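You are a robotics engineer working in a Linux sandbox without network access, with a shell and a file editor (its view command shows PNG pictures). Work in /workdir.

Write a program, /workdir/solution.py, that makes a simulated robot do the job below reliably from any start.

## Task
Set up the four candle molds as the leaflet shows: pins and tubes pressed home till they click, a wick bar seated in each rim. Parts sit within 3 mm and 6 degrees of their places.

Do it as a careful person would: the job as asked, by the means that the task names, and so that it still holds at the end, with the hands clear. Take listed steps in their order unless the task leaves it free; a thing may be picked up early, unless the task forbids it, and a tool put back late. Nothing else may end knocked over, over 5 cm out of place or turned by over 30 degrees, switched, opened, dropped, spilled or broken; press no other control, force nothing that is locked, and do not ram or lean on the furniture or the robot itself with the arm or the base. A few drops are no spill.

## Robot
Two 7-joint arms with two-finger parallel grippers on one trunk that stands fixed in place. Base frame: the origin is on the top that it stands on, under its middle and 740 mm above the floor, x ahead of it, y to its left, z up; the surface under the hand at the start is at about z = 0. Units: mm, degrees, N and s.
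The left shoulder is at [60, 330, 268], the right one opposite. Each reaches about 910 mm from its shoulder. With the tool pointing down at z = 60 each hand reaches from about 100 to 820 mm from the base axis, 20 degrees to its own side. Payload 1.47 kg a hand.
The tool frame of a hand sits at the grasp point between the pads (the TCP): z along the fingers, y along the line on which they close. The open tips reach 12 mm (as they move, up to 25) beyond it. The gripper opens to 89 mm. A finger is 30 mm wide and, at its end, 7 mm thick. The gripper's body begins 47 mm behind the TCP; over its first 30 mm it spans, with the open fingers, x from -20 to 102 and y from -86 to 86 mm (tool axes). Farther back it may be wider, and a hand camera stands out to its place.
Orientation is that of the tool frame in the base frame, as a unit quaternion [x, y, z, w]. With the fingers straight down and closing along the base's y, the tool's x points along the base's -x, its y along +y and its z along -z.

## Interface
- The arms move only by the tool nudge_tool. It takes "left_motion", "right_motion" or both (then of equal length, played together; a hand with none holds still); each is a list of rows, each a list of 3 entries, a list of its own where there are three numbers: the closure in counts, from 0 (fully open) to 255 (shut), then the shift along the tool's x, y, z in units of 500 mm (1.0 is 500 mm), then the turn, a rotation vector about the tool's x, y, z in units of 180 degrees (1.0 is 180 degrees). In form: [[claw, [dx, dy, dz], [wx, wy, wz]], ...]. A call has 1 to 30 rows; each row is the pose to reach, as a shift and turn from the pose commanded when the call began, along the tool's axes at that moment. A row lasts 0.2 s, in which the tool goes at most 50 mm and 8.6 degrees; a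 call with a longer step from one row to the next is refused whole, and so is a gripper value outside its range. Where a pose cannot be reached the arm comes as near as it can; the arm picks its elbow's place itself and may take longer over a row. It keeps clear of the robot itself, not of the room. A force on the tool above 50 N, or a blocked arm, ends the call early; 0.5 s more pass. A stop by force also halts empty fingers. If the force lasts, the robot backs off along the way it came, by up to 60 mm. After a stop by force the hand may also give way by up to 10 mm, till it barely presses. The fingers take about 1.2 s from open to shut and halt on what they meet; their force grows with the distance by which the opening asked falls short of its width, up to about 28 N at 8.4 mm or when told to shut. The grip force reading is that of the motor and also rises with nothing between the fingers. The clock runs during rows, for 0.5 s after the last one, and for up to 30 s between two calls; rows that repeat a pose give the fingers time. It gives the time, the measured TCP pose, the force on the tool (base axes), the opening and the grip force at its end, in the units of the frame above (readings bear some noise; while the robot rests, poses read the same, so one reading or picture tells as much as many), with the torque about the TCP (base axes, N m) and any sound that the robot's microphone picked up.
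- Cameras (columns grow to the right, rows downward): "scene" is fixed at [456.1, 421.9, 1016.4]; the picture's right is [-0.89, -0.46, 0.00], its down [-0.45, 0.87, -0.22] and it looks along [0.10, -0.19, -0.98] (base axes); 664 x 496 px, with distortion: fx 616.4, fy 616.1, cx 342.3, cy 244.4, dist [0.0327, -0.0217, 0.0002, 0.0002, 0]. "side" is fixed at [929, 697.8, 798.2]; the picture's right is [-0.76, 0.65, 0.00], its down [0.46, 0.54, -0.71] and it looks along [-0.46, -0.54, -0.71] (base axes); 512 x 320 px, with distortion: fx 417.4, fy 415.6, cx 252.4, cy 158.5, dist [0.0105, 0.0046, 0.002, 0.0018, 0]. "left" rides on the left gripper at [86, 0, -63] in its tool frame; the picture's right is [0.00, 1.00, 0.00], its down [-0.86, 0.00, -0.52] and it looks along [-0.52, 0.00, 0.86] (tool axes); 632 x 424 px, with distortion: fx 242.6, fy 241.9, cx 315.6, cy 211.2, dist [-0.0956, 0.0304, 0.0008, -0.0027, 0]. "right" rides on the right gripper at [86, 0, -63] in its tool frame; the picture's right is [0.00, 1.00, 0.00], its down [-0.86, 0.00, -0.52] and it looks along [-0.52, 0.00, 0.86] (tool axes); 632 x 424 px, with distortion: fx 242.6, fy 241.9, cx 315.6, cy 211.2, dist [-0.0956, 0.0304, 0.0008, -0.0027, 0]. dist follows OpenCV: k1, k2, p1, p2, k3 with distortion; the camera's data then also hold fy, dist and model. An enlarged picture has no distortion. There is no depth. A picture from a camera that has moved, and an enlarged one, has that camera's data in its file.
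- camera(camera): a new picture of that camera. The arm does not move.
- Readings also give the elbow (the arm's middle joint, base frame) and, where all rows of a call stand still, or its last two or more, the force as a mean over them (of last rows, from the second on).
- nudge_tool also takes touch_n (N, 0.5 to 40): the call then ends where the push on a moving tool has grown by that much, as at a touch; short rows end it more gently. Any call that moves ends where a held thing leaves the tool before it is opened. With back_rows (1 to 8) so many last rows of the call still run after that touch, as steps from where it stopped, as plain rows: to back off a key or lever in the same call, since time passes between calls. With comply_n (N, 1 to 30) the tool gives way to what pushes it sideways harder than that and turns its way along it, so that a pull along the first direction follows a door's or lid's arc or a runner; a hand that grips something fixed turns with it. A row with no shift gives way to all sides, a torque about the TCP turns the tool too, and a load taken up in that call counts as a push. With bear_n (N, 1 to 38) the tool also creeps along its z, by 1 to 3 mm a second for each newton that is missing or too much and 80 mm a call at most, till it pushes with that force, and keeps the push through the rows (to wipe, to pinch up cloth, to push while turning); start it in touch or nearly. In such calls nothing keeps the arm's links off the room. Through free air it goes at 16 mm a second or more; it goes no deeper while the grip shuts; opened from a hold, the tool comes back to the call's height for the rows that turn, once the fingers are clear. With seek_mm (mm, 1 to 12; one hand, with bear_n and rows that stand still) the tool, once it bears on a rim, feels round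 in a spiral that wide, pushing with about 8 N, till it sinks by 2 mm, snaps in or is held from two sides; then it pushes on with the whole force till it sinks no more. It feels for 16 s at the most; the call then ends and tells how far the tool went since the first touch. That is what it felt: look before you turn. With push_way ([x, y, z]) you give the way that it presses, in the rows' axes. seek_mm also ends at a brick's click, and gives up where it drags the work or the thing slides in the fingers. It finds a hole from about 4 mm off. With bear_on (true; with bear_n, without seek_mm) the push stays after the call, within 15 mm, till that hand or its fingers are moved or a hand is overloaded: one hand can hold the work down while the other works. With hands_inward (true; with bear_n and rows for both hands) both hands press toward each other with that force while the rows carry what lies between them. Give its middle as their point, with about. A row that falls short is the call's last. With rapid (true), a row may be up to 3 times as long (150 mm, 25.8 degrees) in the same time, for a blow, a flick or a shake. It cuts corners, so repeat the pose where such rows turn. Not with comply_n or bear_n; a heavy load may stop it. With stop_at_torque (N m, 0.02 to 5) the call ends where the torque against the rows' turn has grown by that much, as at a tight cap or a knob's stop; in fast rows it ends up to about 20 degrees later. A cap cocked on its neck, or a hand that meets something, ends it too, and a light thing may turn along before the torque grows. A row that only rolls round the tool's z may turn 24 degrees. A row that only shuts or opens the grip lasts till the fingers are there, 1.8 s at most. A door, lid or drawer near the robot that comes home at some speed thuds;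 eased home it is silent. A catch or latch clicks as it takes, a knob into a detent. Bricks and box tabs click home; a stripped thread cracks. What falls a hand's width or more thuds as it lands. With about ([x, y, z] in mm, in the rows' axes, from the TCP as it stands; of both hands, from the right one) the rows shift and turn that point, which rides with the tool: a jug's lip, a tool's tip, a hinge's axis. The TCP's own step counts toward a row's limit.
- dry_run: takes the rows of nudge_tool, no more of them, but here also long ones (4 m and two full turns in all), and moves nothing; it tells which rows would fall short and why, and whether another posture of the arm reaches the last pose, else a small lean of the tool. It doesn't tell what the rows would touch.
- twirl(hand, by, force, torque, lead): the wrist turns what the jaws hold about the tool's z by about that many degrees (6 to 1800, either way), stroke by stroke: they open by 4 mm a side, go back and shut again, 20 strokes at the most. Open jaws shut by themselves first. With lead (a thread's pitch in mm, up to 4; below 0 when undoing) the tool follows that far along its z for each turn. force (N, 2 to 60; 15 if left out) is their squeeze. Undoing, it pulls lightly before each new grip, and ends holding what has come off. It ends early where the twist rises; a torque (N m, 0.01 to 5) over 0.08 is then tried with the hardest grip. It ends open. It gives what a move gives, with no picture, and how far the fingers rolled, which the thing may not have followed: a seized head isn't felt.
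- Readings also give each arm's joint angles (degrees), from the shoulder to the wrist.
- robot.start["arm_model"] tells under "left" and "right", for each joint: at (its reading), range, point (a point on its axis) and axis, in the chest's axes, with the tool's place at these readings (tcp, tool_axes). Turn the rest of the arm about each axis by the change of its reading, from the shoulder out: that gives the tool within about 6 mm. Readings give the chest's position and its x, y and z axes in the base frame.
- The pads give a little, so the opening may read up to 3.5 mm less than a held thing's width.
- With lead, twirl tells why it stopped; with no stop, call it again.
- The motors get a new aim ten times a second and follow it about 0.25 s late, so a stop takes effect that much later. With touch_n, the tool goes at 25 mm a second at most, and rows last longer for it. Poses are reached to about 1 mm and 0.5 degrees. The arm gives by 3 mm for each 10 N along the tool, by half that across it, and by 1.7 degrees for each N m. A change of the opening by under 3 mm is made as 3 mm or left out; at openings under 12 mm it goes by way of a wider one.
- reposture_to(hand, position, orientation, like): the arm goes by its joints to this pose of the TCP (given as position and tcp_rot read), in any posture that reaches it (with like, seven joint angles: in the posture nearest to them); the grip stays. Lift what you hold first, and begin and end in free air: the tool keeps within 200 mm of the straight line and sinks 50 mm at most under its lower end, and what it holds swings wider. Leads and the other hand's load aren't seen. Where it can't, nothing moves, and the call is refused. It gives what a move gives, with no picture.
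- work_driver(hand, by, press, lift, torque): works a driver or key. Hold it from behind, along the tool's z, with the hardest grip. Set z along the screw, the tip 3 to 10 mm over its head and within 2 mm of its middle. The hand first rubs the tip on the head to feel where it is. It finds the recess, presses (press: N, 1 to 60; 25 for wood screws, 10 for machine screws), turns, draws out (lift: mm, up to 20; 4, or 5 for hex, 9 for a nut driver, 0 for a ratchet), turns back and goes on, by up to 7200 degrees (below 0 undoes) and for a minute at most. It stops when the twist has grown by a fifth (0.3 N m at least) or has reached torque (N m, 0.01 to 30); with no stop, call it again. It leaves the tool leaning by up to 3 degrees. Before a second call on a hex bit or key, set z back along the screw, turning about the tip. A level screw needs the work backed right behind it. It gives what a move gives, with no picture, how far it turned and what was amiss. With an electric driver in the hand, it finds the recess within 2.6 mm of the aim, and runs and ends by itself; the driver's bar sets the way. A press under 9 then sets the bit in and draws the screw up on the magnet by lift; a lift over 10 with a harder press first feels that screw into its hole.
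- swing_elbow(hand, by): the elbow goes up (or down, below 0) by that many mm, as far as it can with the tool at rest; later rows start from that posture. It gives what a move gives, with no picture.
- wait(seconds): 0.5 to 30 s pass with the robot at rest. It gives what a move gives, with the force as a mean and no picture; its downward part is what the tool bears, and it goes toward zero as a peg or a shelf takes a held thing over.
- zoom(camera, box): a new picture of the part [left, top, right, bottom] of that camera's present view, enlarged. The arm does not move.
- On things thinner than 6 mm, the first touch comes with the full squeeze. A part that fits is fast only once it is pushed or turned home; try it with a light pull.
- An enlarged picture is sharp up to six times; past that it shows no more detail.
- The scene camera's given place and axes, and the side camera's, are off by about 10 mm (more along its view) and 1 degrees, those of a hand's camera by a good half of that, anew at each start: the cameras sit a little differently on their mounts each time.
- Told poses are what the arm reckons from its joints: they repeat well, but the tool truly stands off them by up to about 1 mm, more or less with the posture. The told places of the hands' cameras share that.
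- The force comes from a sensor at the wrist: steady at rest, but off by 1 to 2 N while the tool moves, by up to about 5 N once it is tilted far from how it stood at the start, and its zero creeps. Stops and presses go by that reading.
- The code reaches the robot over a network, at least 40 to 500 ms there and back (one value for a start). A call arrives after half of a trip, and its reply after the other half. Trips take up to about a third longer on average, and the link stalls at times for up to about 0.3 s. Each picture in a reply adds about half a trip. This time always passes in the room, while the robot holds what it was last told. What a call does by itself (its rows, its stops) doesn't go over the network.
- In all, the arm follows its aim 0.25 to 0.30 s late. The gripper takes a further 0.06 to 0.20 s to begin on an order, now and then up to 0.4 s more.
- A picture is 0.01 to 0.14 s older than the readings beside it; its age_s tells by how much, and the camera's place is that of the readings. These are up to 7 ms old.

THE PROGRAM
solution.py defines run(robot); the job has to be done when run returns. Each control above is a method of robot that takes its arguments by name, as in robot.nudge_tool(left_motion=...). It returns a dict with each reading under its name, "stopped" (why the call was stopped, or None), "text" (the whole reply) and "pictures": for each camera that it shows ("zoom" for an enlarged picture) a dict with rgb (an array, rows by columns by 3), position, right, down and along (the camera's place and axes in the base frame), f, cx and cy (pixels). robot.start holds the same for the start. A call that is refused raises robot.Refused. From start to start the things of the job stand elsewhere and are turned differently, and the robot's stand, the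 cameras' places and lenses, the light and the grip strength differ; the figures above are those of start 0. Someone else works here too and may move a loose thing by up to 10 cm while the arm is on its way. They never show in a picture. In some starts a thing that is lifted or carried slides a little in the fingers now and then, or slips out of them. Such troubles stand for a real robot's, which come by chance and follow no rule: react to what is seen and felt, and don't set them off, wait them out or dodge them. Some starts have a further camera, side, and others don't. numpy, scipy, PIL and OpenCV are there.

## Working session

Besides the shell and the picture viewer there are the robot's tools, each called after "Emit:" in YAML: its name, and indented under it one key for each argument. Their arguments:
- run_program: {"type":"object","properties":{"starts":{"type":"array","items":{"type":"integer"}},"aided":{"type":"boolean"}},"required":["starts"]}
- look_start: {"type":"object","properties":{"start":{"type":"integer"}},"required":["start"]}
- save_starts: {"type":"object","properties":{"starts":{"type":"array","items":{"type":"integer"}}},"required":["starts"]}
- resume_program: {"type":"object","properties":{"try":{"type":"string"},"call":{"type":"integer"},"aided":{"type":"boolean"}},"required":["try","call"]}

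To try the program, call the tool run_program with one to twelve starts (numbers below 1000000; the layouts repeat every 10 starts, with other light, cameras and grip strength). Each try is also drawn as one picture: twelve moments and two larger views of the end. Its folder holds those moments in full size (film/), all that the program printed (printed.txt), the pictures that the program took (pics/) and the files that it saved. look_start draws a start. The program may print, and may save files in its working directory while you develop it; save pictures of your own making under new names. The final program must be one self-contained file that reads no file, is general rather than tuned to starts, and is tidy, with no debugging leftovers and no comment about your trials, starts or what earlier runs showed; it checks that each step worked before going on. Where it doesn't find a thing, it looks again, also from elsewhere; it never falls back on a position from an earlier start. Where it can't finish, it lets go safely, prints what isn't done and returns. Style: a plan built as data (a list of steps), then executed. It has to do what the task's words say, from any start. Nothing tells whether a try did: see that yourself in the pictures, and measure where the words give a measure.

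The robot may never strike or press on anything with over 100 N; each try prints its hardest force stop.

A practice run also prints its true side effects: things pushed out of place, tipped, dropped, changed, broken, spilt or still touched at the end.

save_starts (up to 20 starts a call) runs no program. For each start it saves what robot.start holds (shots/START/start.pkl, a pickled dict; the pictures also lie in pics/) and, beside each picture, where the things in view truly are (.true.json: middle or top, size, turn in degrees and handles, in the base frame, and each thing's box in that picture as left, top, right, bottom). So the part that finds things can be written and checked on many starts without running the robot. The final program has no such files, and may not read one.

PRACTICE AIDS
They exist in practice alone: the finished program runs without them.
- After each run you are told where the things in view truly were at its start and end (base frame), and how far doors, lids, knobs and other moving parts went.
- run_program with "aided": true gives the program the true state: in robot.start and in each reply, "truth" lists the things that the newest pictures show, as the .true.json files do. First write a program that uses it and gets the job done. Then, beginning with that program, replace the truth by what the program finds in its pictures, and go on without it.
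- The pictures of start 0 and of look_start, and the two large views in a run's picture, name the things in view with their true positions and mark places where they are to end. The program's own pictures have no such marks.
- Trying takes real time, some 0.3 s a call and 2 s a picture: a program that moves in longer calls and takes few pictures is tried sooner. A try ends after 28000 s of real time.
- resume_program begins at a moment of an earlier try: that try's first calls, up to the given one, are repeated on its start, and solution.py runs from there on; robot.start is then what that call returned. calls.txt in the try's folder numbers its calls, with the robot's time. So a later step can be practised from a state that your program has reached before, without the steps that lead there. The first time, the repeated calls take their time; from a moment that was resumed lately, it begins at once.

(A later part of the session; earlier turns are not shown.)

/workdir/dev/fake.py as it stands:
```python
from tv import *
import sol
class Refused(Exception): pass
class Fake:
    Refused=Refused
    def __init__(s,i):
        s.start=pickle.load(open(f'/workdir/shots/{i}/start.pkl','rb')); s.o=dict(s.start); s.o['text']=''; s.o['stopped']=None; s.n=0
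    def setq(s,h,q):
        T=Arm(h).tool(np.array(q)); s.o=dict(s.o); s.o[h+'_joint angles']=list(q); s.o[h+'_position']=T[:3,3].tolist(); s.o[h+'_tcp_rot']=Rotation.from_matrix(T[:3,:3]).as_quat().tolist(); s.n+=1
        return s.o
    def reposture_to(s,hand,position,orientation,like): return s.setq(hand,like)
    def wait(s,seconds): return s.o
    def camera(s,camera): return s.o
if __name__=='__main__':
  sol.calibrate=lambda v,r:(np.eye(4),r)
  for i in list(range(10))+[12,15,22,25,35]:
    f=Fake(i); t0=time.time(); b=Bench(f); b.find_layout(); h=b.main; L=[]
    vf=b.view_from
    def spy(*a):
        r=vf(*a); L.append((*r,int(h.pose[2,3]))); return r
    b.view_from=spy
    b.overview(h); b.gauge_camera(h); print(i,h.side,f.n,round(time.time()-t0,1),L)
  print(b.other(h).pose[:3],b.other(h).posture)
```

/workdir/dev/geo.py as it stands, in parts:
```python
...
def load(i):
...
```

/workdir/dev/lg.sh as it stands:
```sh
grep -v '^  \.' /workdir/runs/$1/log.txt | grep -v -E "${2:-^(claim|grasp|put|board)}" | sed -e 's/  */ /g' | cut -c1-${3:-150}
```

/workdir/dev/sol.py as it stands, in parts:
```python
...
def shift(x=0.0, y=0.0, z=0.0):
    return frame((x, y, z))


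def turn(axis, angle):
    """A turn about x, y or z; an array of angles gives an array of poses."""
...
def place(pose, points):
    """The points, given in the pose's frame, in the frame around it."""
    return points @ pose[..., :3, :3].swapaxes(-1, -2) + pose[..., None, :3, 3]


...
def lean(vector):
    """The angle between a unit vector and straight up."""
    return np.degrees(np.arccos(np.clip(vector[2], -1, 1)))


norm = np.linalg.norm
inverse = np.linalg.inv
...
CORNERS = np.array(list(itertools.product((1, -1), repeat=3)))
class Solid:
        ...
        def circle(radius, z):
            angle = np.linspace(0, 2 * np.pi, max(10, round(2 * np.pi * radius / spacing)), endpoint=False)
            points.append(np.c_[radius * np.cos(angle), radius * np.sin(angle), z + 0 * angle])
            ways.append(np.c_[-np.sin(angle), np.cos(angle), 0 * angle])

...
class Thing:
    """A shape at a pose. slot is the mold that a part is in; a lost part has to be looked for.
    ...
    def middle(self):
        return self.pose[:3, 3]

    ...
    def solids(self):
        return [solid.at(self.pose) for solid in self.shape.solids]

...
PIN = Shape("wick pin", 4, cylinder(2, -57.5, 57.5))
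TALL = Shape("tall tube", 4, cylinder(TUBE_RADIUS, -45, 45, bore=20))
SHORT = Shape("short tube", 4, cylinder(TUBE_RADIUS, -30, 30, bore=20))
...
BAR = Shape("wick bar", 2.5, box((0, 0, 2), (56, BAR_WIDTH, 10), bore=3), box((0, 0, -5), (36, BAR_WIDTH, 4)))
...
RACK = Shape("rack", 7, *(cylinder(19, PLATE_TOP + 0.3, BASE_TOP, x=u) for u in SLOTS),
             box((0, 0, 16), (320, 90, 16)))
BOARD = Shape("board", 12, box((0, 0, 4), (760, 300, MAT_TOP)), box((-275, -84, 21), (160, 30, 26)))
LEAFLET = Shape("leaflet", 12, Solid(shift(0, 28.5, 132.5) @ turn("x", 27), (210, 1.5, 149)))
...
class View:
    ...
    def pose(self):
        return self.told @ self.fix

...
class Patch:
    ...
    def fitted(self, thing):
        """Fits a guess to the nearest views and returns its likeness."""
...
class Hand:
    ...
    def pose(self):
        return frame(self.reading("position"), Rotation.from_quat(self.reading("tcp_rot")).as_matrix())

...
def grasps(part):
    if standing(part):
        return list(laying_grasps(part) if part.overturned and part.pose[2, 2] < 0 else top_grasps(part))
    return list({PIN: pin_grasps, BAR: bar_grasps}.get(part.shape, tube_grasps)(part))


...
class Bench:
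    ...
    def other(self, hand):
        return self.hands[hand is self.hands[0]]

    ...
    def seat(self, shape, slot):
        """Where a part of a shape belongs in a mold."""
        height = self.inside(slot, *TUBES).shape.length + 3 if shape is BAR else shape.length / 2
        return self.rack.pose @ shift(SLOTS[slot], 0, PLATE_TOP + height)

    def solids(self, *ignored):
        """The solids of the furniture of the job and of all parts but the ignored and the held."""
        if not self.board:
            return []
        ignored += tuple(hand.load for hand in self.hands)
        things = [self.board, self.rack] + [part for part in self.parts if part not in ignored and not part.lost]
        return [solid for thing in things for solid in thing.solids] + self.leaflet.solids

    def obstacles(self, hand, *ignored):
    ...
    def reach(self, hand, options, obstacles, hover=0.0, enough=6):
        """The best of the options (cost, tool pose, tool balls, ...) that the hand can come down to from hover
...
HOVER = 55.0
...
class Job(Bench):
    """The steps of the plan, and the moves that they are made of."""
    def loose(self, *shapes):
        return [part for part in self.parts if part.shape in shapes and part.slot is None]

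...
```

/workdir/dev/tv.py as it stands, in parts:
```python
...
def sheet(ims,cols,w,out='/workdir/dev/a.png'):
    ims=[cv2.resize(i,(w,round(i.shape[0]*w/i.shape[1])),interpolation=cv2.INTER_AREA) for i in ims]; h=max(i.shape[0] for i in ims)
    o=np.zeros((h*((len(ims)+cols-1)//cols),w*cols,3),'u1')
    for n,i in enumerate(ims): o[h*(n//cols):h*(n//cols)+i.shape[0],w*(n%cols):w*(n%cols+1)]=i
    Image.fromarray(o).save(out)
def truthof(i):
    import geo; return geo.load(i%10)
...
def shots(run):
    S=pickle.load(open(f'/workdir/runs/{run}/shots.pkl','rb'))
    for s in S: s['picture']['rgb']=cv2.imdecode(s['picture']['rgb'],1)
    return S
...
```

```bash
cd /workdir && sh dev/lg.sh 025_start3 '^(claim|grasp|put|board|locate|in hand|tip|mold|fill|touch| \[|down|  bear.* 0$|FILLED|lowered 0 0 ... above floor inf)' 110 | sed -n '1,140p'; grep "^claim wick bar" runs/025_start*/log.txt | cut -c1-150; cat dev/geo.py | head -40
```

```text
=== STEP survey [] 0 call 0
=== STEP search [] 0 call 49
=== STEP fill ['wick pin', (2, 3, 1, 0)] 0 call 73
 bear 17 [ 2. 0.2 -1.7] [-2.1 -0.4 16.3] 0.0 1
=== STEP fill ['wick pin', (2, 3, 1, 0)] 0 call 110
 bear 17 [ 2.7 -0. -2. ] [-0.9 0.1 15.9] 0.0 1
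=== STEP fill ['wick pin', (2, 3, 1, 0)] 0 call 142
 bear 17 [ 2.6 0.7 -1.8] [-1.6 -0.4 16.4] 0.0 1
=== STEP fill ['wick pin', (2, 3, 1, 0)] 0 call 177
 bear 17 [ 2.7 0.3 -1.9] [-1.9 -1.4 17.5] 0.0 1
=== STEP fill ['tall tube', (1, 2)] 0 call 206
lowered 0 0 2.9 above floor 1.4 torque [0.03, 0.05, 0.01]
 bear 26 [ 0.7 0.1 -0.8] [ 0.1 -0.4 24.4] 32.3 1
=== STEP fill ['tall tube', (1, 2)] 0 call 271
lowered 0 0 3.1 above floor 1.2 torque [0.04, 0.03, 0.0]
 bear 30 [ 2.9 -0.7 -1. ] [ 0. -0.7 30.3] 32.3 1
=== STEP fill ['short tube', (0, 3)] 0 call 340
lowered 0 0 1.7 above floor 0.2 torque [0.02, 0.06, -0.01]
lowered 0 0 1.4 above floor 0.0 torque [0.02, 0.05, 0.0]
lowered 0 0 3.0 above floor 1.5 torque [-0.05, 0.08, 0.0]
 bear 22 [ 2.3 0.1 -1.2] [-0.9 -0.7 24.3] 32.8 1
=== STEP fill ['short tube', (0, 3)] 0 call 501
lowered 0 0 2.9 above floor 1.3 torque [-0.03, 0.01, -0.02]
 bear 22 [-0.3 0.2 -1.3] [-1.2 1.1 21.2] 32.8 1
=== STEP fill ['wick bar', (3, 2, 1, 0)] 0 call 568
lowered 0 0 56.7 above floor inf torque [-0.04, 0.05, -0.02]
lowered 1 0 57.2 above floor inf torque [-0.02, 0.05, -0.02]
lowered -1 0 0.1 above floor inf torque [-0.04, 0.04, -0.01]
=== STEP fill ['wick bar', (3, 2, 1, 0)] 0 call 604
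!!! SETBACK the wick bar is out of reach
=== STEP fill ['wick bar', (3, 2, 1, 0)] 1 call 607
!!! SETBACK the wick bar is out of reach
=== STEP fill ['wick bar', (3, 2, 1, 0)] 2 call 607
!!! SETBACK the wick bar is out of reach
=== STEP fill ['wick bar', (3, 2, 1, 0)] 3 call 607
!!! SETBACK the wick bar is out of reach
real 989 cpu 55 calls 607 shots 66
runs/025_start10/log.txt:claim wick bar [283.6 155.1  15.6] y25.0 t2.4 T[283.0, 155.0, 15.0] y-154.0 t0 0.84
runs/025_start10/log.txt:claim wick bar [351.  256.7  15.3] y42.4 t3.2 T[351.0, 257.0, 15.0] y41.0 t0 0.84
runs/025_start10/log.txt:claim wick bar [246.1 325.2  13.9] y55.2 t2.2 T[247.0, 325.0, 15.0] y56.0 t0 0.82
runs/025_start10/log.txt:claim wick bar [410.3 373.2   8.4] y162.9 t86.0 T[410.0, 373.0, 9.0] y-16.0 t90 0.65
runs/025_start3/log.txt:claim wick bar [ 433.6 -263.1   14.6] y-47.1 t3.5 T[433.0, -262.0, 15.0] y133.0 t0 0.85
runs/025_start3/log.txt:claim wick bar [385.6 -99.1  15. ] y-48.2 t3.0 T[385.0, -98.0, 15.0] y132.0 t0 0.83
runs/025_start3/log.txt:claim wick bar [ 642.2 -152.3   15.7] y92.7 t7.8 T[641.0, -151.0, 15.0] y-88.0 t0 0.8
runs/025_start3/log.txt:claim wick bar [ 344.9 -196.7   14.8] y-22.4 t3.0 T[344.0, -196.0, 15.0] y157.0 t0 0.8
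import sys,json; sys.path.insert(0,'/workdir/dev')
from kin import *
LINK=np.array([(0,0,0,-110,60),(0,0,0,-50,60),(0,0,5,0,58),
(1,0,-45,0,56),(1,0,-88,0,54),(1,0,-88,60,46),(1,0,-75,115,46),(1,0,-30,135,48),(1,0,0,150,52),
(2,0,0,195,48),(2,25,-10,245,44),(2,52.5,-10,293,50),
(3,0,30,0,48),(3,0,68,0,46),(3,-35,68,45,44),(3,-65,62,90,44),(3,-77.5,10,100,48),(3,-77.5,0,150,46),
(4,0,0,-150,44),(4,0,30,-110,32),(4,0,55,-70,30),(4,0,60,-35,34),(4,0,55,0,42),
(5,0,-5,0,44),(5,-40,0,0,44),(5,-76,0,-20,46),(5,-76,0,20,44),(5,-76,0,60,44),(5,-76,0,95,44)],float)
def tip(w): return float(np.interp(w,[0,25,46,60,75,89],[24.3,24.5,23,20.5,17,12]))
def hand(w):
    t=tip(w); o=[]
    for s in (1,-1):
        for x in (-11,11):
            o+=[(x,s*(w/2+4),t-4,4.5),(x*.7,s*(w/2+8),t-17,8.5),(x*.7,s*(w/2+8),t-33,8.5)]
        o+=[(0,s*(w/2+14),t-52,16),(0,s*(w/4+47),t-80,19),(0,s*22,-82,34),(0,s*22,-120,36)]
    o+=[(-45,0,-98,24),(96,0,-85,28),(55,0,-112,15)]
    return np.array(o,float)
def spheres(h,q,tool):
    P,R=frames(h,q); j=LINK[:,0].astype(int)
    a=P[...,j,:]+np.einsum('...sij,sj->...si',R[...,j,:,:],LINK[:,1:4])
    b=P[...,7:8,:]+tool[:,:3]@R[...,7,:,:].swapaxes(-1,-2)
    return np.concatenate([a,b],-2),np.r_[LINK[:,4],tool[:,3]]
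def sdf(ob,X):
    c,R,half,rnd=ob; d=np.abs((X-c)@R)
    d=np.stack([np.hypot(d[...,0],d[...,1])-half[0],d[...,2]-half[2]],-1) if rnd else d-half
    return np.linalg.norm(np.maximum(d,0),axis=-1)+np.minimum(d.max(-1),0)
def Z(a): return rz(np.radians(a))
def Y(a): return ry(np.radians(a))
def load(i):
    T={}
    for cam in ('scene','side','left','right'):
        for k in (i,i+10):
            try: th=json.load(open(f'/workdir/shots/{k}/pics/000_{cam}.true.json'))['things']
            except FileNotFoundError: continue
            for t in th:
                if not any(n==t['name'] and np.linalg.norm(np.subtract(c,t['centre']))<8 for n,c in T): T[t['name'],tuple(t['centre'])]=t
    return list(T.values())
def world(T):
    W={'table':(np.array([0,0,-500.]),np.eye(3),np.array([3000,3000,500.]),False),'pole':(np.array([0,0,500.]),np.eye(3),np.array([60,60,500.]),True)}
    rack=[t for t in T if t['name']=='mold rack'][0]; board=[t for t in T if t['name']=='work board'][0]
```

```bash
cd /workdir/dev
cat > off.py <<'E'
from fake import *
sol.log=lambda *a:None
def bench(i,built=0):
    f=Fake(i); j=Job(f); T=truthof(i); one=lambda n:[t for t in T if t['name']==n][0]
    at=lambda t,z=0:shift(*t['centre'][:2],z)@turn('z',t['yaw'])
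    r,b,l=one('mold rack'),one('work board'),one('candle mold leaflet')
    R=at(r); 
    if (inverse(R)@at(b))[1,3]<0: R=R@turn('z',180)
    L=at(l)
    if (inverse(L)@R)[1,3]<0: L=L@turn('z',180)
    j.rack,j.board,j.leaflet=Thing(RACK,R),Thing(BOARD,R@shift(y=50)),Thing(LEAFLET,L)
    j.main=min(j.hands,key=lambda h:norm(h.arm.shoulder-R[:3,3])); j.unseen=[]; j.charted=True; j.parts=[]
    for t in T:
        n=t['name']; P=at(t,t['centre'][2])
        if 'pin' in n: j.parts.append(Thing(PIN,P))
        if 'tube' in n: j.parts.append(Thing(TALL if 'tall' in n else SHORT,P@turn('x',90)))
        if 'bar' in n: j.parts.append(Thing(BAR,P@turn('x',t['tilt'])))
    for h in j.hands:
        h.calibrated=True; f.setq(h.side,np.array([65*h.arm.outward,-35,0,125,0,90,0])*h.arm.signs)
    j.link.readings=f.o
    for shape,slots in [(PIN,(0,1,2,3)),(TALL,(1,2)),(SHORT,(0,3))][:built]:
        for p,s in zip(j.loose(shape),slots): p.pose=j.seat(shape,s); p.slot=s
    return j
E
cat > t10.py <<'E'
from off import *
for i in map(int,sys.argv[2:] or range(10)):
  for shapes,built in {'b':[((BAR,),3)],'t':[((TALL,),1),((SHORT,),2)]}[sys.argv[1]]:
    j=bench(i,built)
    for p in j.loose(*shapes):
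        out=[]
        for h in (j.main,j.other(j.main)):
            t0=time.time(); c=j.reach(h,grasps(p),j.obstacles(h),HOVER)
            out.append(f"{h.side[0]} r{norm((p.middle-h.arm.shoulder)[:2]):.0f} "+(f"cost {c[0].cost:.1f} w{c[0].widths} tilt {lean(-c[0].pose[:3,2]):.0f} att {lean(c[0].attitude[:3,2]):.0f}" if c else 'NONE')+f" {time.time()-t0:.1f}s")
            if c: break
        print(i,p.shape.name,p.middle,f"t{lean(p.pose[:3,2]):.0f}",out)
E
python t10.py b
```

```text
0 wick bar [351. 257.  15.] t0 ['l r300 cost 0.0 w(16, 20) tilt 0 att 0 0.1s']
0 wick bar [247. 325.  15.] t0 ['l r187 cost 1.5 w(16, 20) tilt 15 att 0 0.1s']
0 wick bar [410. 373.   9.] t90 ['l r353 NONE 0.0s', 'r r785 NONE 0.0s']
0 wick bar [283. 155.  15.] t0 ['l r283 NONE 0.1s', 'r r534 NONE 0.1s']
1 wick bar [ 344. -186.   15.] t0 ['r r318 cost 0.0 w(16, 20) tilt 0 att 0 0.1s']
1 wick bar [453. 100.  15.] t0 ['r r583 cost 0.0 w(16, 20) tilt 0 att 0 0.1s']
1 wick bar [547. -23.  15.] t0 ['r r576 cost 0.0 w(16, 20) tilt 0 att 0 0.1s']
1 wick bar [257. -26.   9.] t90 ['r r362 cost 3.8 w(53, 59) tilt 25 att 10 0.1s']
2 wick bar [520. -88.  14.] t23 ['r r520 cost 1.5 w(16, 20) tilt 27 att 0 0.1s']
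2 wick bar [315.  96.   9.] t8 ['r r496 cost 1.5 w(16, 20) tilt 17 att 0 0.1s']
2 wick bar [ 544. -284.   15.] t0 ['r r486 cost 1.5 w(16, 20) tilt 15 att 0 0.1s']
2 wick bar [330. -15.  15.] t0 ['r r415 cost 0.0 w(16, 20) tilt 0 att 0 0.1s']
3 wick bar [ 433. -262.   15.] t0 ['r r379 cost 3.0 w(53, 59) tilt 0 att 0 0.2s']
3 wick bar [385. -98.  15.] t0 ['r r399 cost 3.0 w(53, 59) tilt 0 att 0 0.1s']
3 wick bar [ 344. -196.   15.] t0 ['r r314 cost 0.0 w(16, 20) tilt 0 att 0 0.1s']
3 wick bar [ 641. -151.   15.] t0 ['r r608 cost 0.0 w(16, 20) tilt 0 att 0 0.1s']
4 wick bar [538. -93.  12.] t16 ['r r534 cost 1.5 w(16, 20) tilt 22 att 0 0.1s']
4 wick bar [ 325. -112.   15.] t0 ['r r343 cost 0.0 w(16, 20) tilt 0 att 0 0.1s']
4 wick bar [ 578. -200.   15.] t0 ['r r534 cost 0.0 w(16, 20) tilt 0 att 0 0.1s']
4 wick bar [ 180. -159.   15.] t0 ['r r209 cost 0.0 w(16, 20) tilt 0 att 0 0.1s']
5 wick bar [605. -55.  15.] t0 ['r r610 cost 0.0 w(16, 20) tilt 0 att 0 0.1s']
5 wick bar [ 283. -112.   15.] t0 ['r r312 cost 0.0 w(16, 20) tilt 0 att 0 0.1s']
5 wick bar [ 591. -184.   15.] t0 ['r r551 cost 0.0 w(16, 20) tilt 0 att 0 0.1s']
5 wick bar [451.  98.   9.] t7 ['r r580 cost 0.0 w(16, 20) tilt 7 att 0 0.1s']
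6 wick bar [249. 144.  15.] t0 ['l r265 NONE 0.1s', 'r r510 NONE 0.1s']
6 wick bar [152. 246.   9.] t6 ['l r125 NONE 0.1s', 'r r583 cost 5.0 w(16, 20) tilt 31 att 0 0.1s']
6 wick bar [572. 254.  15.] t0 ['l r518 cost 0.0 w(16, 20) tilt 0 att 0 0.1s']
6 wick bar [500.  78.  15.] t0 ['l r507 cost 3.8 w(53, 59) tilt 10 att 0 0.1s']
7 wick bar [418. -26.  15.] t0 ['r r470 cost 0.0 w(16, 20) tilt 0 att 0 0.1s']
7 wick bar [ 423. -110.   15.] t0 ['r r424 cost 0.0 w(16, 20) tilt 0 att 0 0.1s']
7 wick bar [ 346. -197.   15.] t0 ['r r315 cost 0.0 w(16, 20) tilt 0 att 0 0.1s']
7 wick bar [639. -56.  12.] t18 ['r r641 cost 0.0 w(16, 20) tilt 18 att 0 0.1s']
8 wick bar [ 639. -110.   15.] t0 ['r r619 cost 0.0 w(16, 20) tilt 0 att 0 0.1s']
8 wick bar [ 414. -214.   12.] t18 ['r r373 cost 1.5 w(16, 20) tilt 23 att 0 0.1s']
8 wick bar [692. -59.  15.] t0 ['r r688 cost 0.0 w(16, 20) tilt 0 att 0 0.1s']
8 wick bar [509. 120.  15.] t0 ['r r636 cost 0.0 w(16, 20) tilt 0 att 0 0.1s']
9 wick bar [570.  94.   7.] t0 ['r r663 NONE 0.1s', 'l r562 cost 4.8 w(53, 59) tilt 22 att 0 0.1s']
9 wick bar [346.  -1.  15.] t0 ['r r436 NONE 0.1s', 'l r437 NONE 0.1s']
9 wick bar [ 517. -322.   11.] t34 ['r r457 NONE 0.1s', 'l r796 NONE 0.0s']
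9 wick bar [585. -16.  15.] t0 ['r r612 cost 0.0 w(16, 20) tilt 0 att 0 0.1s']
```

```bash
cd /workdir/dev && cat > t11.py <<'E'
from off import *
ims=[]
for i in range(10):
    j=bench(i); B=inverse(j.board.pose); im=np.full((480,1000,3),255,'u1')
    px=lambda P:(place(B,P)[:,:2]*(1,-1)+(500,220)).round().astype('i4')
    for t,col in [(j.board,(150,210,170)),(j.rack,(180,180,180)),(j.leaflet,(200,200,255))]+[(p,{PIN:(255,0,0),BAR:(230,180,0)}.get(p.shape,(90,90,90))) for p in j.parts]:
        for k,s in enumerate(t.solids[::-1] if t is j.rack else t.solids):
            H=cv2.convexHull(px(place(s.pose,CORNERS*s.half)))
            if t is j.leaflet: cv2.polylines(im,[H],True,(0,0,255),1)
            else: cv2.fillConvexPoly(im,H,(170,120,60) if t is j.board and k else col)
        if t.shape is BAR:
            cv2.putText(im,f"t{lean(t.pose[:3,2]):.0f} z{t.middle[2]:.0f}",tuple((px(t.middle[None])[0]+(-30,-20)).tolist()),0,.7,(0,0,0),2)
    for h in j.hands:
        p=px(h.arm.shoulder[None])[0]; cv2.circle(im,tuple(np.clip(p,5,(995,475)).tolist()),14,(255,0,255) if h is j.main else (0,0,0),-1)
    cv2.putText(im,str(i),(950,40),0,1.3,(0,0,0),3); cv2.rectangle(im,(0,0),(999,479),(0,0,0),2); ims.append(im)
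sheet(ims,2,700)
E
python t11.py
```

```text
(no output)
```

View /workdir/dev/a.png

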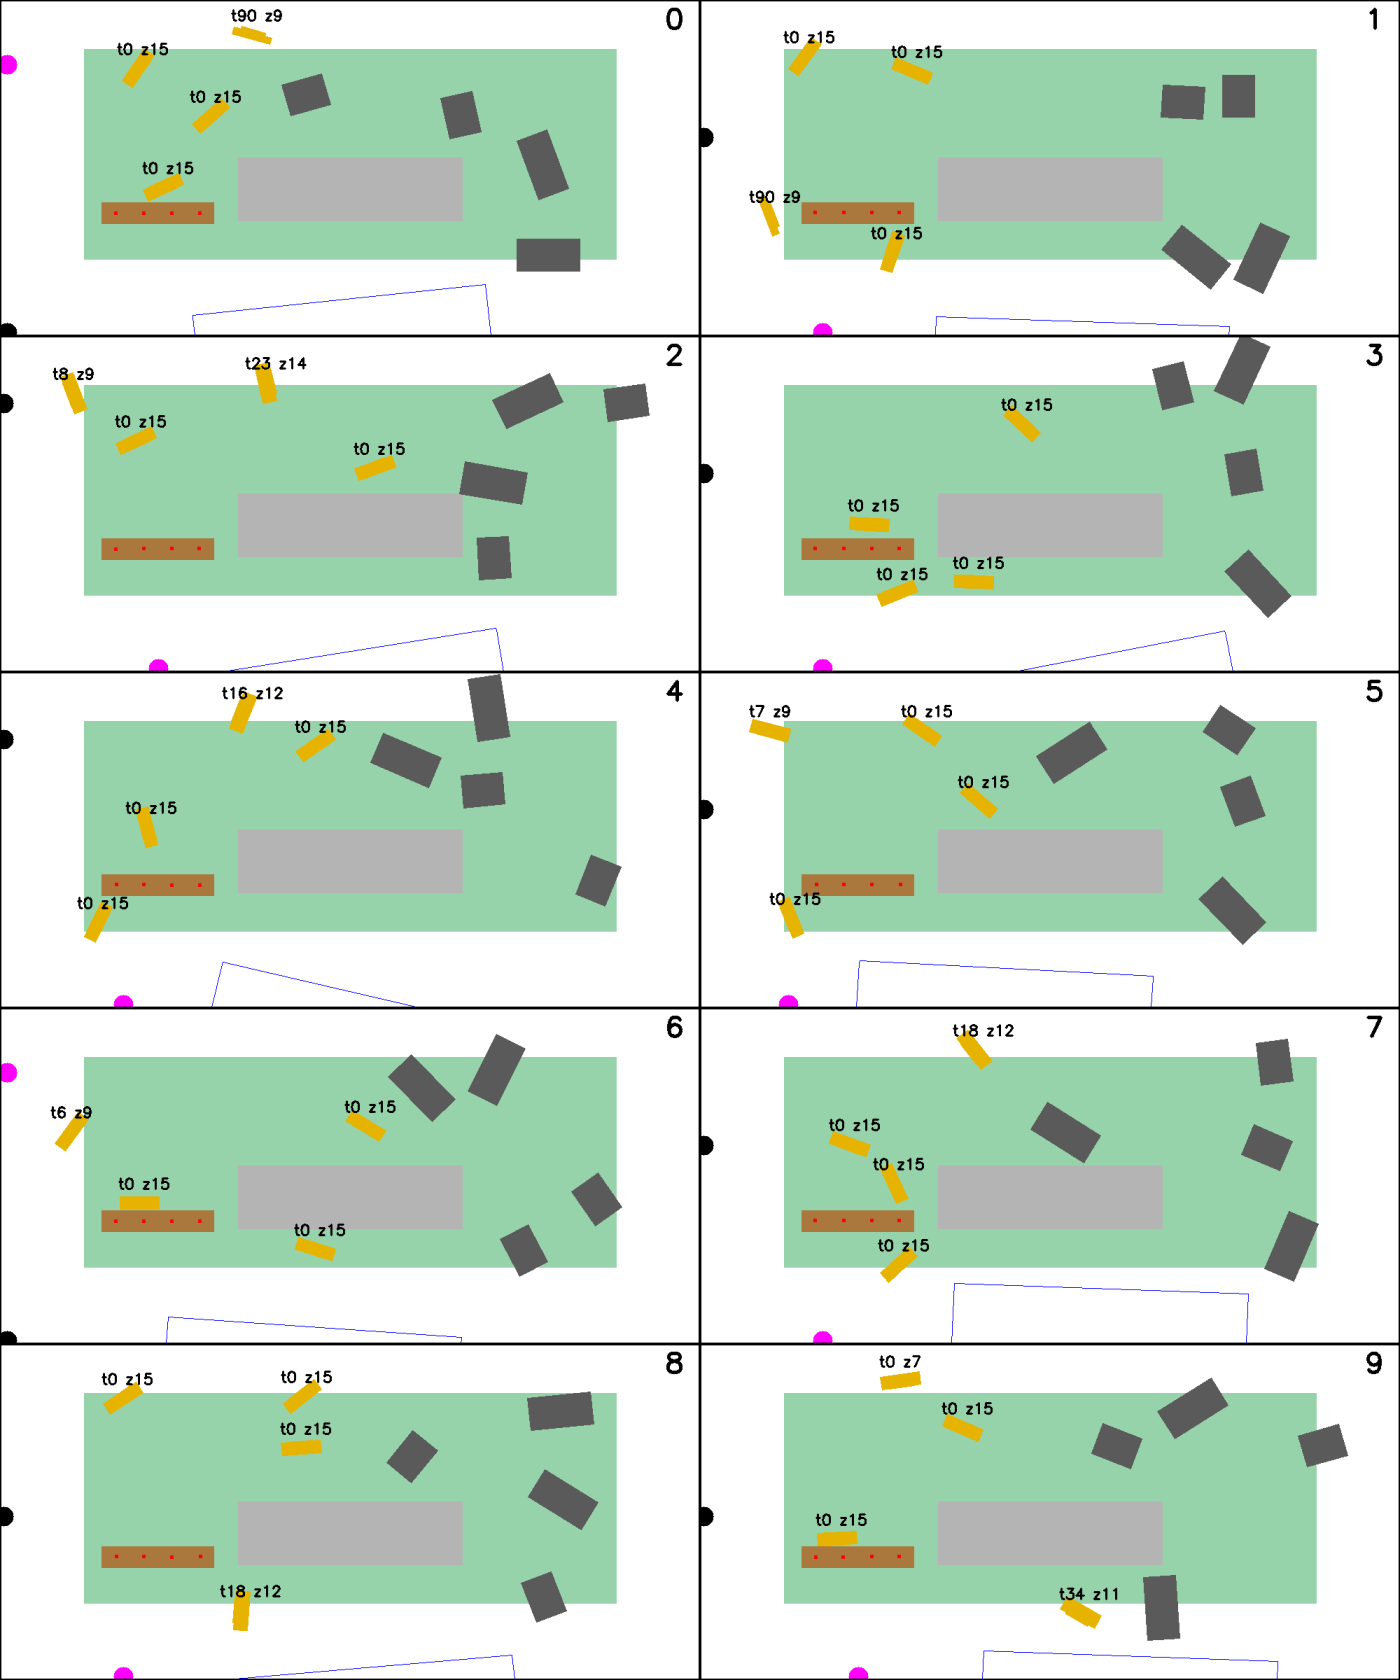

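```bash
cd /workdir/dev && cat t6.py; python t10.py t | cut -c1-150
```

```text
from tv import *
import geo
np.set_printoptions(precision=1)
ims=[]
for i in range(20,30):
    S=shots(f'017_start{i}'); fix=S[8]['fix']; V=[view_of(s,fix) for s in S[:9]]; board,rack,leaf=[Thing(a,b) for a,b in zip((BOARD,RACK,LEAFLET),S[8]['layout'])]; T=truthof(i); t0=time.time()
    board.pose,sb=fit(BOARD,rack.pose@shift(y=50),V,[6,6,.5,0,0,1.5],rack.solids+leaf.solids)
    leaf.pose,_=face_fit(V,'grey',LEAFLET.solids[0],[leaf.pose]*8,[15,15,0,0,0,3])
    leaf.pose,sl=fit(LEAFLET,leaf.pose,V,[5,5,0,0,0,1])
    table=table_top(V,board.pose)
    print(i,'edge',(inverse(board.pose)@table.pose)[1,3]+1000)
    others=board.solids+rack.solids+leaf.solids; items=[(BOARD,board.pose),(RACK,rack.pose),(LEAFLET,leaf.pose)]
    for shapes in ((BAR,),TUBES):
        t0=time.time(); D=Patch(V,board.pose,(480,240),others,table).detect(shapes,7); o=''
        for th,sc in D[:6]:
            c=[t for t in T if th.shape.name.split()[-1] in t['name']]; t=min(c,key=lambda t:norm(t['centre']-th.middle)); e=norm(t['centre']-th.middle)
            if e>25: o+=f' | X {sc:.2f}'; continue
            ye=(heading(th.pose[:,0 if th.shape is BAR else 2])-t['yaw']-(th.shape is not BAR)*90+90)%180-90
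            o+=f" | {sc:.2f} e{e:.0f} y{ye:.0f} t{lean(th.pose[:3,2]):.0f}/{t['tilt']}"+('' if th.shape.name[:4]==t['name'][:4] else ' KIND'); items.append((th.shape,th.pose))
        print('   ',round(time.time()-t0,1),o)
0 tall tube [833.  58.  31.] t90 ['l r819 cost 0.5 w(43, 49) tilt 44 att 0 0.2s']
0 tall tube [825. 187.  31.] t90 ['l r778 cost 0.0 w(43, 49) tilt 52 att 0 0.2s']
0 short tube [487. 287.  31.] t90 ['l r429 cost 0.0 w(43, 49) tilt 52 att 0 0.2s']
0 short tube [708. 258.  31.] t90 ['l r652 cost 0.0 w(43, 49) tilt 52 att 0 0.2s']
1 tall tube [ 711. -565.   31.] t90 ['r r692 cost 2.9 w(43, 49) tilt 44 att 0 1.0s']
1 tall tube [ 646. -498.   31.] t90 ['r r610 cost 1.0 w(43, 49) tilt 36 att 0 0.4s']
1 short tube [ 789. -328.   31.] t90 ['r r729 cost 0.0 w(43, 49) tilt 52 att 0 0.2s']
1 short tube [ 851. -378.   31.] t90 ['r r792 cost 1.9 w(43, 49) tilt 52 att 0 0.5s']
2 tall tube [ 648. -419.   31.] t90 ['r r595 cost 1.0 w(43, 49) tilt 36 att 0 0.2s']
2 tall tube [ 766. -371.   31.] t90 ['r r707 cost 0.0 w(43, 49) tilt 52 att 0 0.2s']
2 short tube [ 573. -495.   31.] t90 ['r r539 cost 1.8 w(43, 49) tilt 28 att 0 0.7s']
2 short tube [ 864. -472.   28.] t90 ['r r816 cost 0.0 w(43, 49) tilt 52 att 0 0.2s']
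3 tall tube [ 919. -318.   28.] t90 ['r r859 cost 2.0 w(43, 49) tilt 36 att 0 0.6s']
3 tall tube [ 718. -551.   31.] t90 ['r r694 cost 0.0 w(43, 49) tilt 52 att 0 0.2s']
3 short tube [ 816. -424.   31.] t90 ['r r762 cost 0.0 w(43, 49) tilt 52 att 0 0.2s']
3 short tube [ 832. -265.   31.] t90 ['r r775 cost 0.3 w(43, 49) tilt 52 att 0 0.2s']
4 tall tube [ 654. -306.   31.] t90 ['r r594 cost 0.0 w(43, 49) tilt 52 att 0 0.2s']
4 tall tube [ 791. -337.   28.] t90 ['r r731 cost 1.7 w(43, 49) tilt 44 att 0 0.3s']
4 short tube [ 702. -414.   31.] t90 ['r r647 cost 0.0 w(43, 49) tilt 52 att 0 0.2s']
4 short tube [ 727. -622.   31.] t90 ['r r728 cost 0.0 w(43, 49) tilt 52 att 0 0.2s']
5 tall tube [ 736. -551.   31.] t90 ['r r711 cost 0.5 w(43, 49) tilt 44 att 0 0.3s']
5 tall tube [ 733. -229.   31.] t90 ['r r681 cost 0.0 w(43, 49) tilt 52 att 0 0.2s']
5 short tube [ 857. -451.   31.] t90 ['r r806 cost 6.0 w(43, 80) tilt 52 att 90 0.9s']
5 short tube [ 915. -365.   31.] t90 ['r r856 NONE 1.9s', 'l r1102 NONE 1.5s']
6 tall tube [652. 308.  31.] t90 ['l r592 cost 0.0 w(43, 49) tilt 52 att 0 0.2s']
6 tall tube [759. 334.  31.] t90 ['l r699 cost 0.5 w(43, 49) tilt 44 att 0 0.3s']
6 short tube [902. 149.  31.] t90 ['l r861 cost 1.2 w(43, 49) tilt 52 att 0 0.2s']
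6 short tube [798.  76.  31.] t90 ['l r780 cost 0.0 w(43, 49) tilt 52 att 0 0.2s']
7 tall tube [ 761. -575.   31.] t90 ['r r743 cost 4.5 w(43, 49) tilt 67 att 0 1.7s']
7 tall tube [ 648. -232.   31.] t90 ['r r596 cost 0.0 w(43, 49) tilt 52 att 0 0.2s']
7 short tube [ 930. -372.   31.] t90 ['r r871 cost 7.2 w(43, 80) tilt 54 att 90 1.7s']
7 short tube [ 836. -451.   31.] t90 ['r r785 cost 0.0 w(43, 49) tilt 52 att 0 0.2s']
8 tall tube [ 851. -427.   31.] t90 ['r r797 cost 1.2 w(43, 49) tilt 52 att 0 0.3s']
8 tall tube [ 938. -335.   31.] t90 ['r r878 cost 2.0 w(43, 49) tilt 52 att 0 0.3s']
8 short tube [ 733. -506.   31.] t90 ['r r696 cost 1.2 w(43, 49) tilt 52 att 0 0.4s']
8 short tube [ 742. -231.   31.] t90 ['r r689 cost 4.2 w(43, 49) tilt 28 att 0 1.4s']
9 tall tube [ 604. -399.   30.] t90 ['r r548 cost 1.5 w(43, 49) tilt 28 att 0 0.5s']
9 tall tube [ 837. -229.   31.] t90 ['r r784 cost 2.0 w(43, 49) tilt 20 att 0 0.5s']
9 short tube [ 722. -190.   31.] t90 ['r r677 cost 0.0 w(43, 49) tilt 52 att 0 0.2s']
9 short tube [ 931. -398.   29.] t90 ['r r874 cost 0.8 w(43, 49) tilt 60 att 0 0.3s']
```

```bash
cd /workdir/dev && python - <<'E'
s=open('t6.py').read()
s=s.replace("ims=[]","ims=[];OUT={}").replace("        print('   ',","        OUT.setdefault(i%10,[]).extend((th.shape.name,th.pose) for th,sc in D[:4])\n        print('   ',")
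s+="pickle.dump(OUT,open('fitted.pkl','wb'))\n"
open('t6.py','w').write(s)
s=open('off.py').read()
s=s.replace("    for h in j.hands:\n","""    for n,P in pickle.load(open('/workdir/dev/fitted.pkl','rb'))[i%10]:
        p=min(j.parts,key=lambda p:norm(p.middle-P[:3,3]))
        if p.shape.name==n and norm(p.middle-P[:3,3])<12 and (p.shape is BAR and lean(p.pose[:3,2])>1 or p.shape is not BAR and p.middle[2]<30.5): p.pose=P
    for h in j.hands:
""",1)
open('off.py','w').write(s)
E
python t6.py | cut -c1-170
```

```text
20 edge 198.0
    5.2  | 0.84 e1 y0 t6/0 | 0.82 e1 y-1 t4/0 | 0.80 e1 y1 t2/0 | 0.68 e1 y-1 t85/90
    6.0  | 0.73 e1 y-3 t93/90 | 0.68 e2 y-0 t88/90 | 0.63 e2 y3 t87/90 | 0.56 e1 y-0 t90/90 | X 0.27
21 edge 198.0
    6.3  | 0.85 e2 y0 t1/0 | 0.76 e2 y0 t3/0 | 0.70 e2 y0 t6/0 | 0.44 e2 y-2 t73/90 | X 0.26
    6.1  | 0.61 e2 y1 t91/90 | 0.59 e1 y-1 t89/90 | 0.53 e1 y-0 t90/90 | 0.51 e2 y-0 t90/90
22 edge 197.9999999999999
    4.6  | 0.86 e1 y-0 t1/0 | 0.81 e2 y-0 t23/23 | 0.81 e2 y0 t3/0 | 0.79 e2 y0 t6/8
    5.6  | 0.68 e3 y0 t90/90 | 0.65 e2 y-0 t90/90 | 0.60 e1 y0 t100/79 | 0.60 e1 y-1 t91/90
23 edge 198.0
    5.8  | 0.87 e1 y0 t5/0 | 0.85 e1 y-0 t4/0 | 0.82 e1 y1 t2/0 | 0.79 e1 y0 t2/0 | X 0.32
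    5.9  | 0.69 e2 y0 t90/90 | 0.62 e2 y-2 t91/90 | 0.59 e1 y-0 t90/90 | 0.57 e15 y-0 t97/82 KIND | X 0.36
24 edge 198.0
    6.8  | 0.83 e2 y1 t4/0 | 0.83 e1 y0 t4/0 | 0.78 e1 y-0 t15/16 | 0.60 e2 y1 t4/0
    5.7  | 0.69 e1 y-1 t91/90 | 0.57 e1 y-0 t89/90 | 0.57 e2 y1 t99/99 | 0.45 e1 y-1 t90/90
25 edge 198.0
    4.9  | 0.89 e1 y0 t2/0 | 0.82 e2 y-0 t3/0 | 0.81 e2 y-0 t7/7 | 0.72 e1 y0 t2/0
    6.3  | 0.68 e1 y0 t90/90 | 0.62 e1 y-1 t91/90 | 0.62 e2 y-1 t88/90 | 0.59 e1 y-0 t89/90
26 edge 198.0
    7.3  | 0.89 e2 y-0 t16/0 | 0.89 e1 y-1 t11/0 | 0.79 e2 y0 t3/0 | 0.73 e1 y-0 t6/6
    6.7  | 0.68 e1 y-1 t91/90 | 0.65 e1 y-1 t89/90 | 0.62 e2 y-0 t90/90 | 0.61 e2 y-2 t91/90
27 edge 198.0
    5.8  | 0.84 e2 y-0 t4/0 | 0.83 e1 y0 t1/0 | 0.83 e2 y0 t5/0 | 0.79 e1 y-0 t15/18
    5.8  | 0.76 e2 y-1 t92/90 | 0.63 e2 y1 t90/90 | 0.60 e1 y0 t90/90 | 0.52 e1 y-1 t90/90 | X 0.28
28 edge 198.0
    5.2  | 0.85 e1 y1 t4/0 | 0.79 e2 y0 t3/0 | 0.76 e1 y0 t2/0 | 0.76 e2 y-0 t19/18
    6.8  | 0.68 e3 y-0 t90/90 | 0.66 e2 y-0 t90/90 | 0.63 e3 y-1 t91/90 | 0.59 e3 y0 t90/90
29 edge 198.0
    7.0  | 0.86 e3 y-0 t1/0 | 0.85 e3 y-1 t2/0 | 0.77 e2 y-0 t33/34 | 0.75 e3 y-1 t1/0 | X 0.36
    6.2  | 0.69 e3 y0 t90/90 | 0.64 e2 y-1 t81/99 | 0.62 e3 y1 t102/103 | 0.59 e5 y0 t89/90 | X 0.26 | X 0.25
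```

```bash
cd /workdir && grep -h -A400 "STEP fill \['wick bar" runs/025_start10/log.txt runs/025_start3/log.txt | grep -v "^  \." | grep -E "^(locate|grasp|in hand|mold|lowered|put| \[)" | sed -e 's/  */ /g' | cut -c1-140; grep -n "shot [0-9]" runs/025_start3/log.txt | tail -3 | cut -c1-100;  grep -n "shot [0-9]" runs/025_start10/log.txt | tail -9 | cut -c1-100
```

```text
grasp wick bar [351. 256.7 15.3] y42.4 t3.2 T[351.0, 257.0, 15.0] y41.0 t0 cost 0.0 tilt 3 open 34 (16, 20) True [ -6. -18. 21. 158. 9. 42. 
locate wick bar [351.4 257.6 13.8] y41.2 t0.3 T[351.0, 257.0, 15.0] y41.0 t0 0.96 moved [ 0.4 0.9 -1.4]
grasp wick bar [351.4 257.6 13.8] y41.2 t0.3 T[351.0, 257.0, 15.0] y41.0 t0 cost 0.0 tilt 0 open 34 (16, 20) True [ -3. -20. 19. 161. 10. 38
in hand [[-0.4 0.3 0.3]
 [ 0. 0.9 0. ]] 0.9
mold [0.5 0.6 0.1] 0.64
lowered 0 0 -0.6 above floor inf torque [-0.06, 0.1, 0.01]
grasp wick bar [410.3 373.2 8.4] y162.9 t86.0 T[410.0, 373.0, 9.0] y-16.0 t90 cost 3.0 tilt 35 open 74 (53, 59) False [-17. 11. -7. 132. 30.
locate wick bar [410.6 371.9 8.9] y163.8 t90.5 T[410.0, 373.0, 9.0] y-16.0 t90 0.92 moved [ 0.3 -1.3 0.6]
grasp wick bar [410.6 371.9 8.9] y163.8 t90.5 T[410.0, 373.0, 9.0] y-16.0 t90 cost 3.0 tilt 35 open 74 (53, 59) False [-25. 10. 1. 132. 29. 
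put [458.9 251.5 7.7] cost 1.6 [-10. 21. -14. 150. -84. -48. 15.]
in hand [[-0.2 0.2 0.3]
 [-0.1 0.4 0. ]] 0.93
locate wick bar [457.3 253.5 14.3] y39.7 t3.7 T[458.0, 253.0, 15.0] y-140.0 t0 0.95 moved [-2.5 1.3 -3.4]
grasp wick bar [457.3 253.5 14.3] y39.7 t3.7 T[458.0, 253.0, 15.0] y-140.0 t0 cost 0.0 tilt 4 open 34 (16, 20) True [ 4. 3. 7. 137. -2. 43. 
locate wick bar [458.3 253.2 15.9] y39.7 t3.4 T[458.0, 253.0, 15.0] y-140.0 t0 0.95 moved [ 1. -0.3 1.6]
grasp wick bar [458.3 253.2 15.9] y39.7 t3.4 T[458.0, 253.0, 15.0] y-140.0 t0 cost 0.0 tilt 3 open 34 (16, 20) True [ 2. 2. 10. 138. -4. 42.
in hand [[-0.7 0.3 1.6]
 [-0.1 -0. 0.2]] 0.78
mold [-0.3 -0.3 0.2] 0.55
lowered 0 0 1.5 above floor inf torque [-0.07, 0.01, 0.01]
grasp wick bar [ 642.2 -152.3 15.7] y92.7 t7.8 T[641.0, -151.0, 15.0] y-88.0 t0 cost 0.0 tilt 8 open 34 (16, 20) True [ 20. 29. -3. 102. -0.
locate wick bar [ 641.1 -152.3 15.4] y92.4 t0.2 T[641.0, -151.0, 15.0] y-88.0 t0 0.97 moved [-1.1 0.1 -0.3]
grasp wick bar [ 641.1 -152.3 15.4] y92.4 t0.2 T[641.0, -151.0, 15.0] y-88.0 t0 cost 0.0 tilt 0 open 34 (16, 20) True [ 16. 35. 1. 91. -0. 5
in hand [[-2.3 -0.1 0.3]
 [ 0. 0.1 0. ]] 0.81
mold [-0.2 -0.3 0.1] 0.62
lowered 0 0 56.7 above floor inf torque [-0.04, 0.05, -0.02]
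lowered 1 0 57.2 above floor inf torque [-0.02, 0.05, -0.02]
lowered -1 0 0.1 above floor inf torque [-0.04, 0.04, -0.01]
702:  . 572 zoom {'camera': 'right', 'box': [234, 151, 425, 279]} shot 63
714:  . 582 zoom {'camera': 'right', 'box': [140, 101, 490, 335]} shot 64
741:  . 604 zoom {'camera': 'right', 'box': [240, 170, 393, 272]} shot 65
700:  . 561 zoom {'camera': 'left', 'box': [225, 150, 409, 273]} shot 60
712:  . 571 zoom {'camera': 'left', 'box': [154, 98, 487, 320]} shot 61
725:  . 581 zoom {'camera': 'left', 'box': [248, 163, 396, 261]} shot 62
736:  . 590 zoom {'camera': 'left', 'box': [247, 126, 394, 224]} shot 63
748:  . 600 zoom {'camera': 'left', 'box': [254, 218, 393, 312]} shot 64
757:  . 607 zoom {'camera': 'left', 'box': [254, 223, 383, 309]} shot 65
763:  . 612 zoom {'camera': 'left', 'box': [233, 146, 418, 270]} shot 66
775:  . 622 zoom {'camera': 'left', 'box': [162, 105, 484, 321]} shot 67
788:  . 632 zoom {'camera': 'left', 'box': [244, 185, 403, 292]} shot 68
```

```bash
cd /workdir/dev && cat > t9.py <<'E'
from tv import *
# usage: t9.py cols width run:shot ...
C={}; ims=[]
for a in sys.argv[3:]:
    r,ids=a.split(':'); C.setdefault(r,None); C[r]=C[r] or shots(r)
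    ims+=[C[r][int(i)]['picture']['rgb'] for i in ids.split(',')]
sheet(ims,int(sys.argv[1]),int(sys.argv[2]))
E
python t9.py 2 700 025_start3:64,65 025_start10:67,68; sed -n '714,741p' ../runs/025_start3/log.txt | sed -e 's/  */ /g' | cut -c1-110
```

```text
 . 582 zoom {'camera': 'right', 'box': [140, 101, 490, 335]} shot 64
in hand [[-2.3 -0.1 0.3]
 [ 0. 0.1 0. ]] 0.81
mold [-0.2 -0.3 0.1] 0.62
 . 583 nudge r [653.1, -367.4, 180.0] F [0.0, 0.3, -0.3] w 18.1
 . 584 nudge r [651.8, -367.5, 175.7] F [0.2, 0.3, -0.3] w 18.1
 . 585 nudge r [652.8, -367.0, 174.3] F [0.4, 0.3, -0.3] w 18.1
 . 586 nudge r [651.7, -367.7, 175.4] F [0.2, 0.2, -0.4] w 18.1
 . 587 nudge r [653.1, -368.2, 174.8] F [0.1, 0.4, -0.4] w 18.1
 . 588 nudge r 3 [653.1, -366.9, 167.8] F [-0.1, 0.4, 0.3] w 18.1 stopped in row 5 (right hand): the force on 
lowered 0 0 56.7 above floor inf torque [-0.04, 0.05, -0.02]
 . 589 nudge r [652.8, -367.1, 175.1] F [0.2, 0.0, -0.5] w 18.1
 . 590 nudge r [653.5, -369.5, 175.1] F [0.1, 0.3, -0.3] w 18.1
 . 591 nudge r [652.7, -368.0, 175.1] F [0.2, 0.3, -0.4] w 18.1
 . 592 nudge r [654.3, -368.1, 175.5] F [0.2, 0.2, -0.4] w 18.1
 . 593 nudge r [652.6, -367.8, 174.9] F [0.2, 0.2, -0.6] w 18.1
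 . 594 nudge r 3 [653.3, -367.5, 168.3] F [-0.2, 0.6, 0.0] w 18.1 stopped in row 5 (right hand): the force on 
lowered 1 0 57.2 above floor inf torque [-0.02, 0.05, -0.02]
 . 595 nudge r [652.8, -368.8, 175.4] F [0.1, 0.2, -0.4] w 18.1
 . 596 nudge r [651.8, -366.1, 175.1] F [0.3, 0.2, -0.3] w 18.1
 . 597 nudge r [651.5, -366.7, 175.1] F [0.2, 0.3, -0.3] w 18.1
 . 598 nudge r [651.3, -366.6, 175.1] F [0.3, 0.3, -0.5] w 18.1
 . 599 nudge r [651.6, -366.2, 174.8] F [0.2, 0.2, -0.3] w 18.1
 . 600 nudge r 3 [651.5, -366.0, 111.2] F [0.3, 0.4, 0.3] w 18.1 stopped in row 29 (right hand): the force on 
lowered -1 0 0.1 above floor inf torque [-0.04, 0.04, -0.01]
 . 601 nudge r [651.5, -366.0, 111.1] F [0.4, 0.2, -0.1] w 30.4
 . 602 nudge r [651.5, -366.6, 161.3] F [0.2, 0.4, -0.4] w 30.4
 . 604 zoom {'camera': 'right', 'box': [240, 170, 393, 272]} shot 65
```

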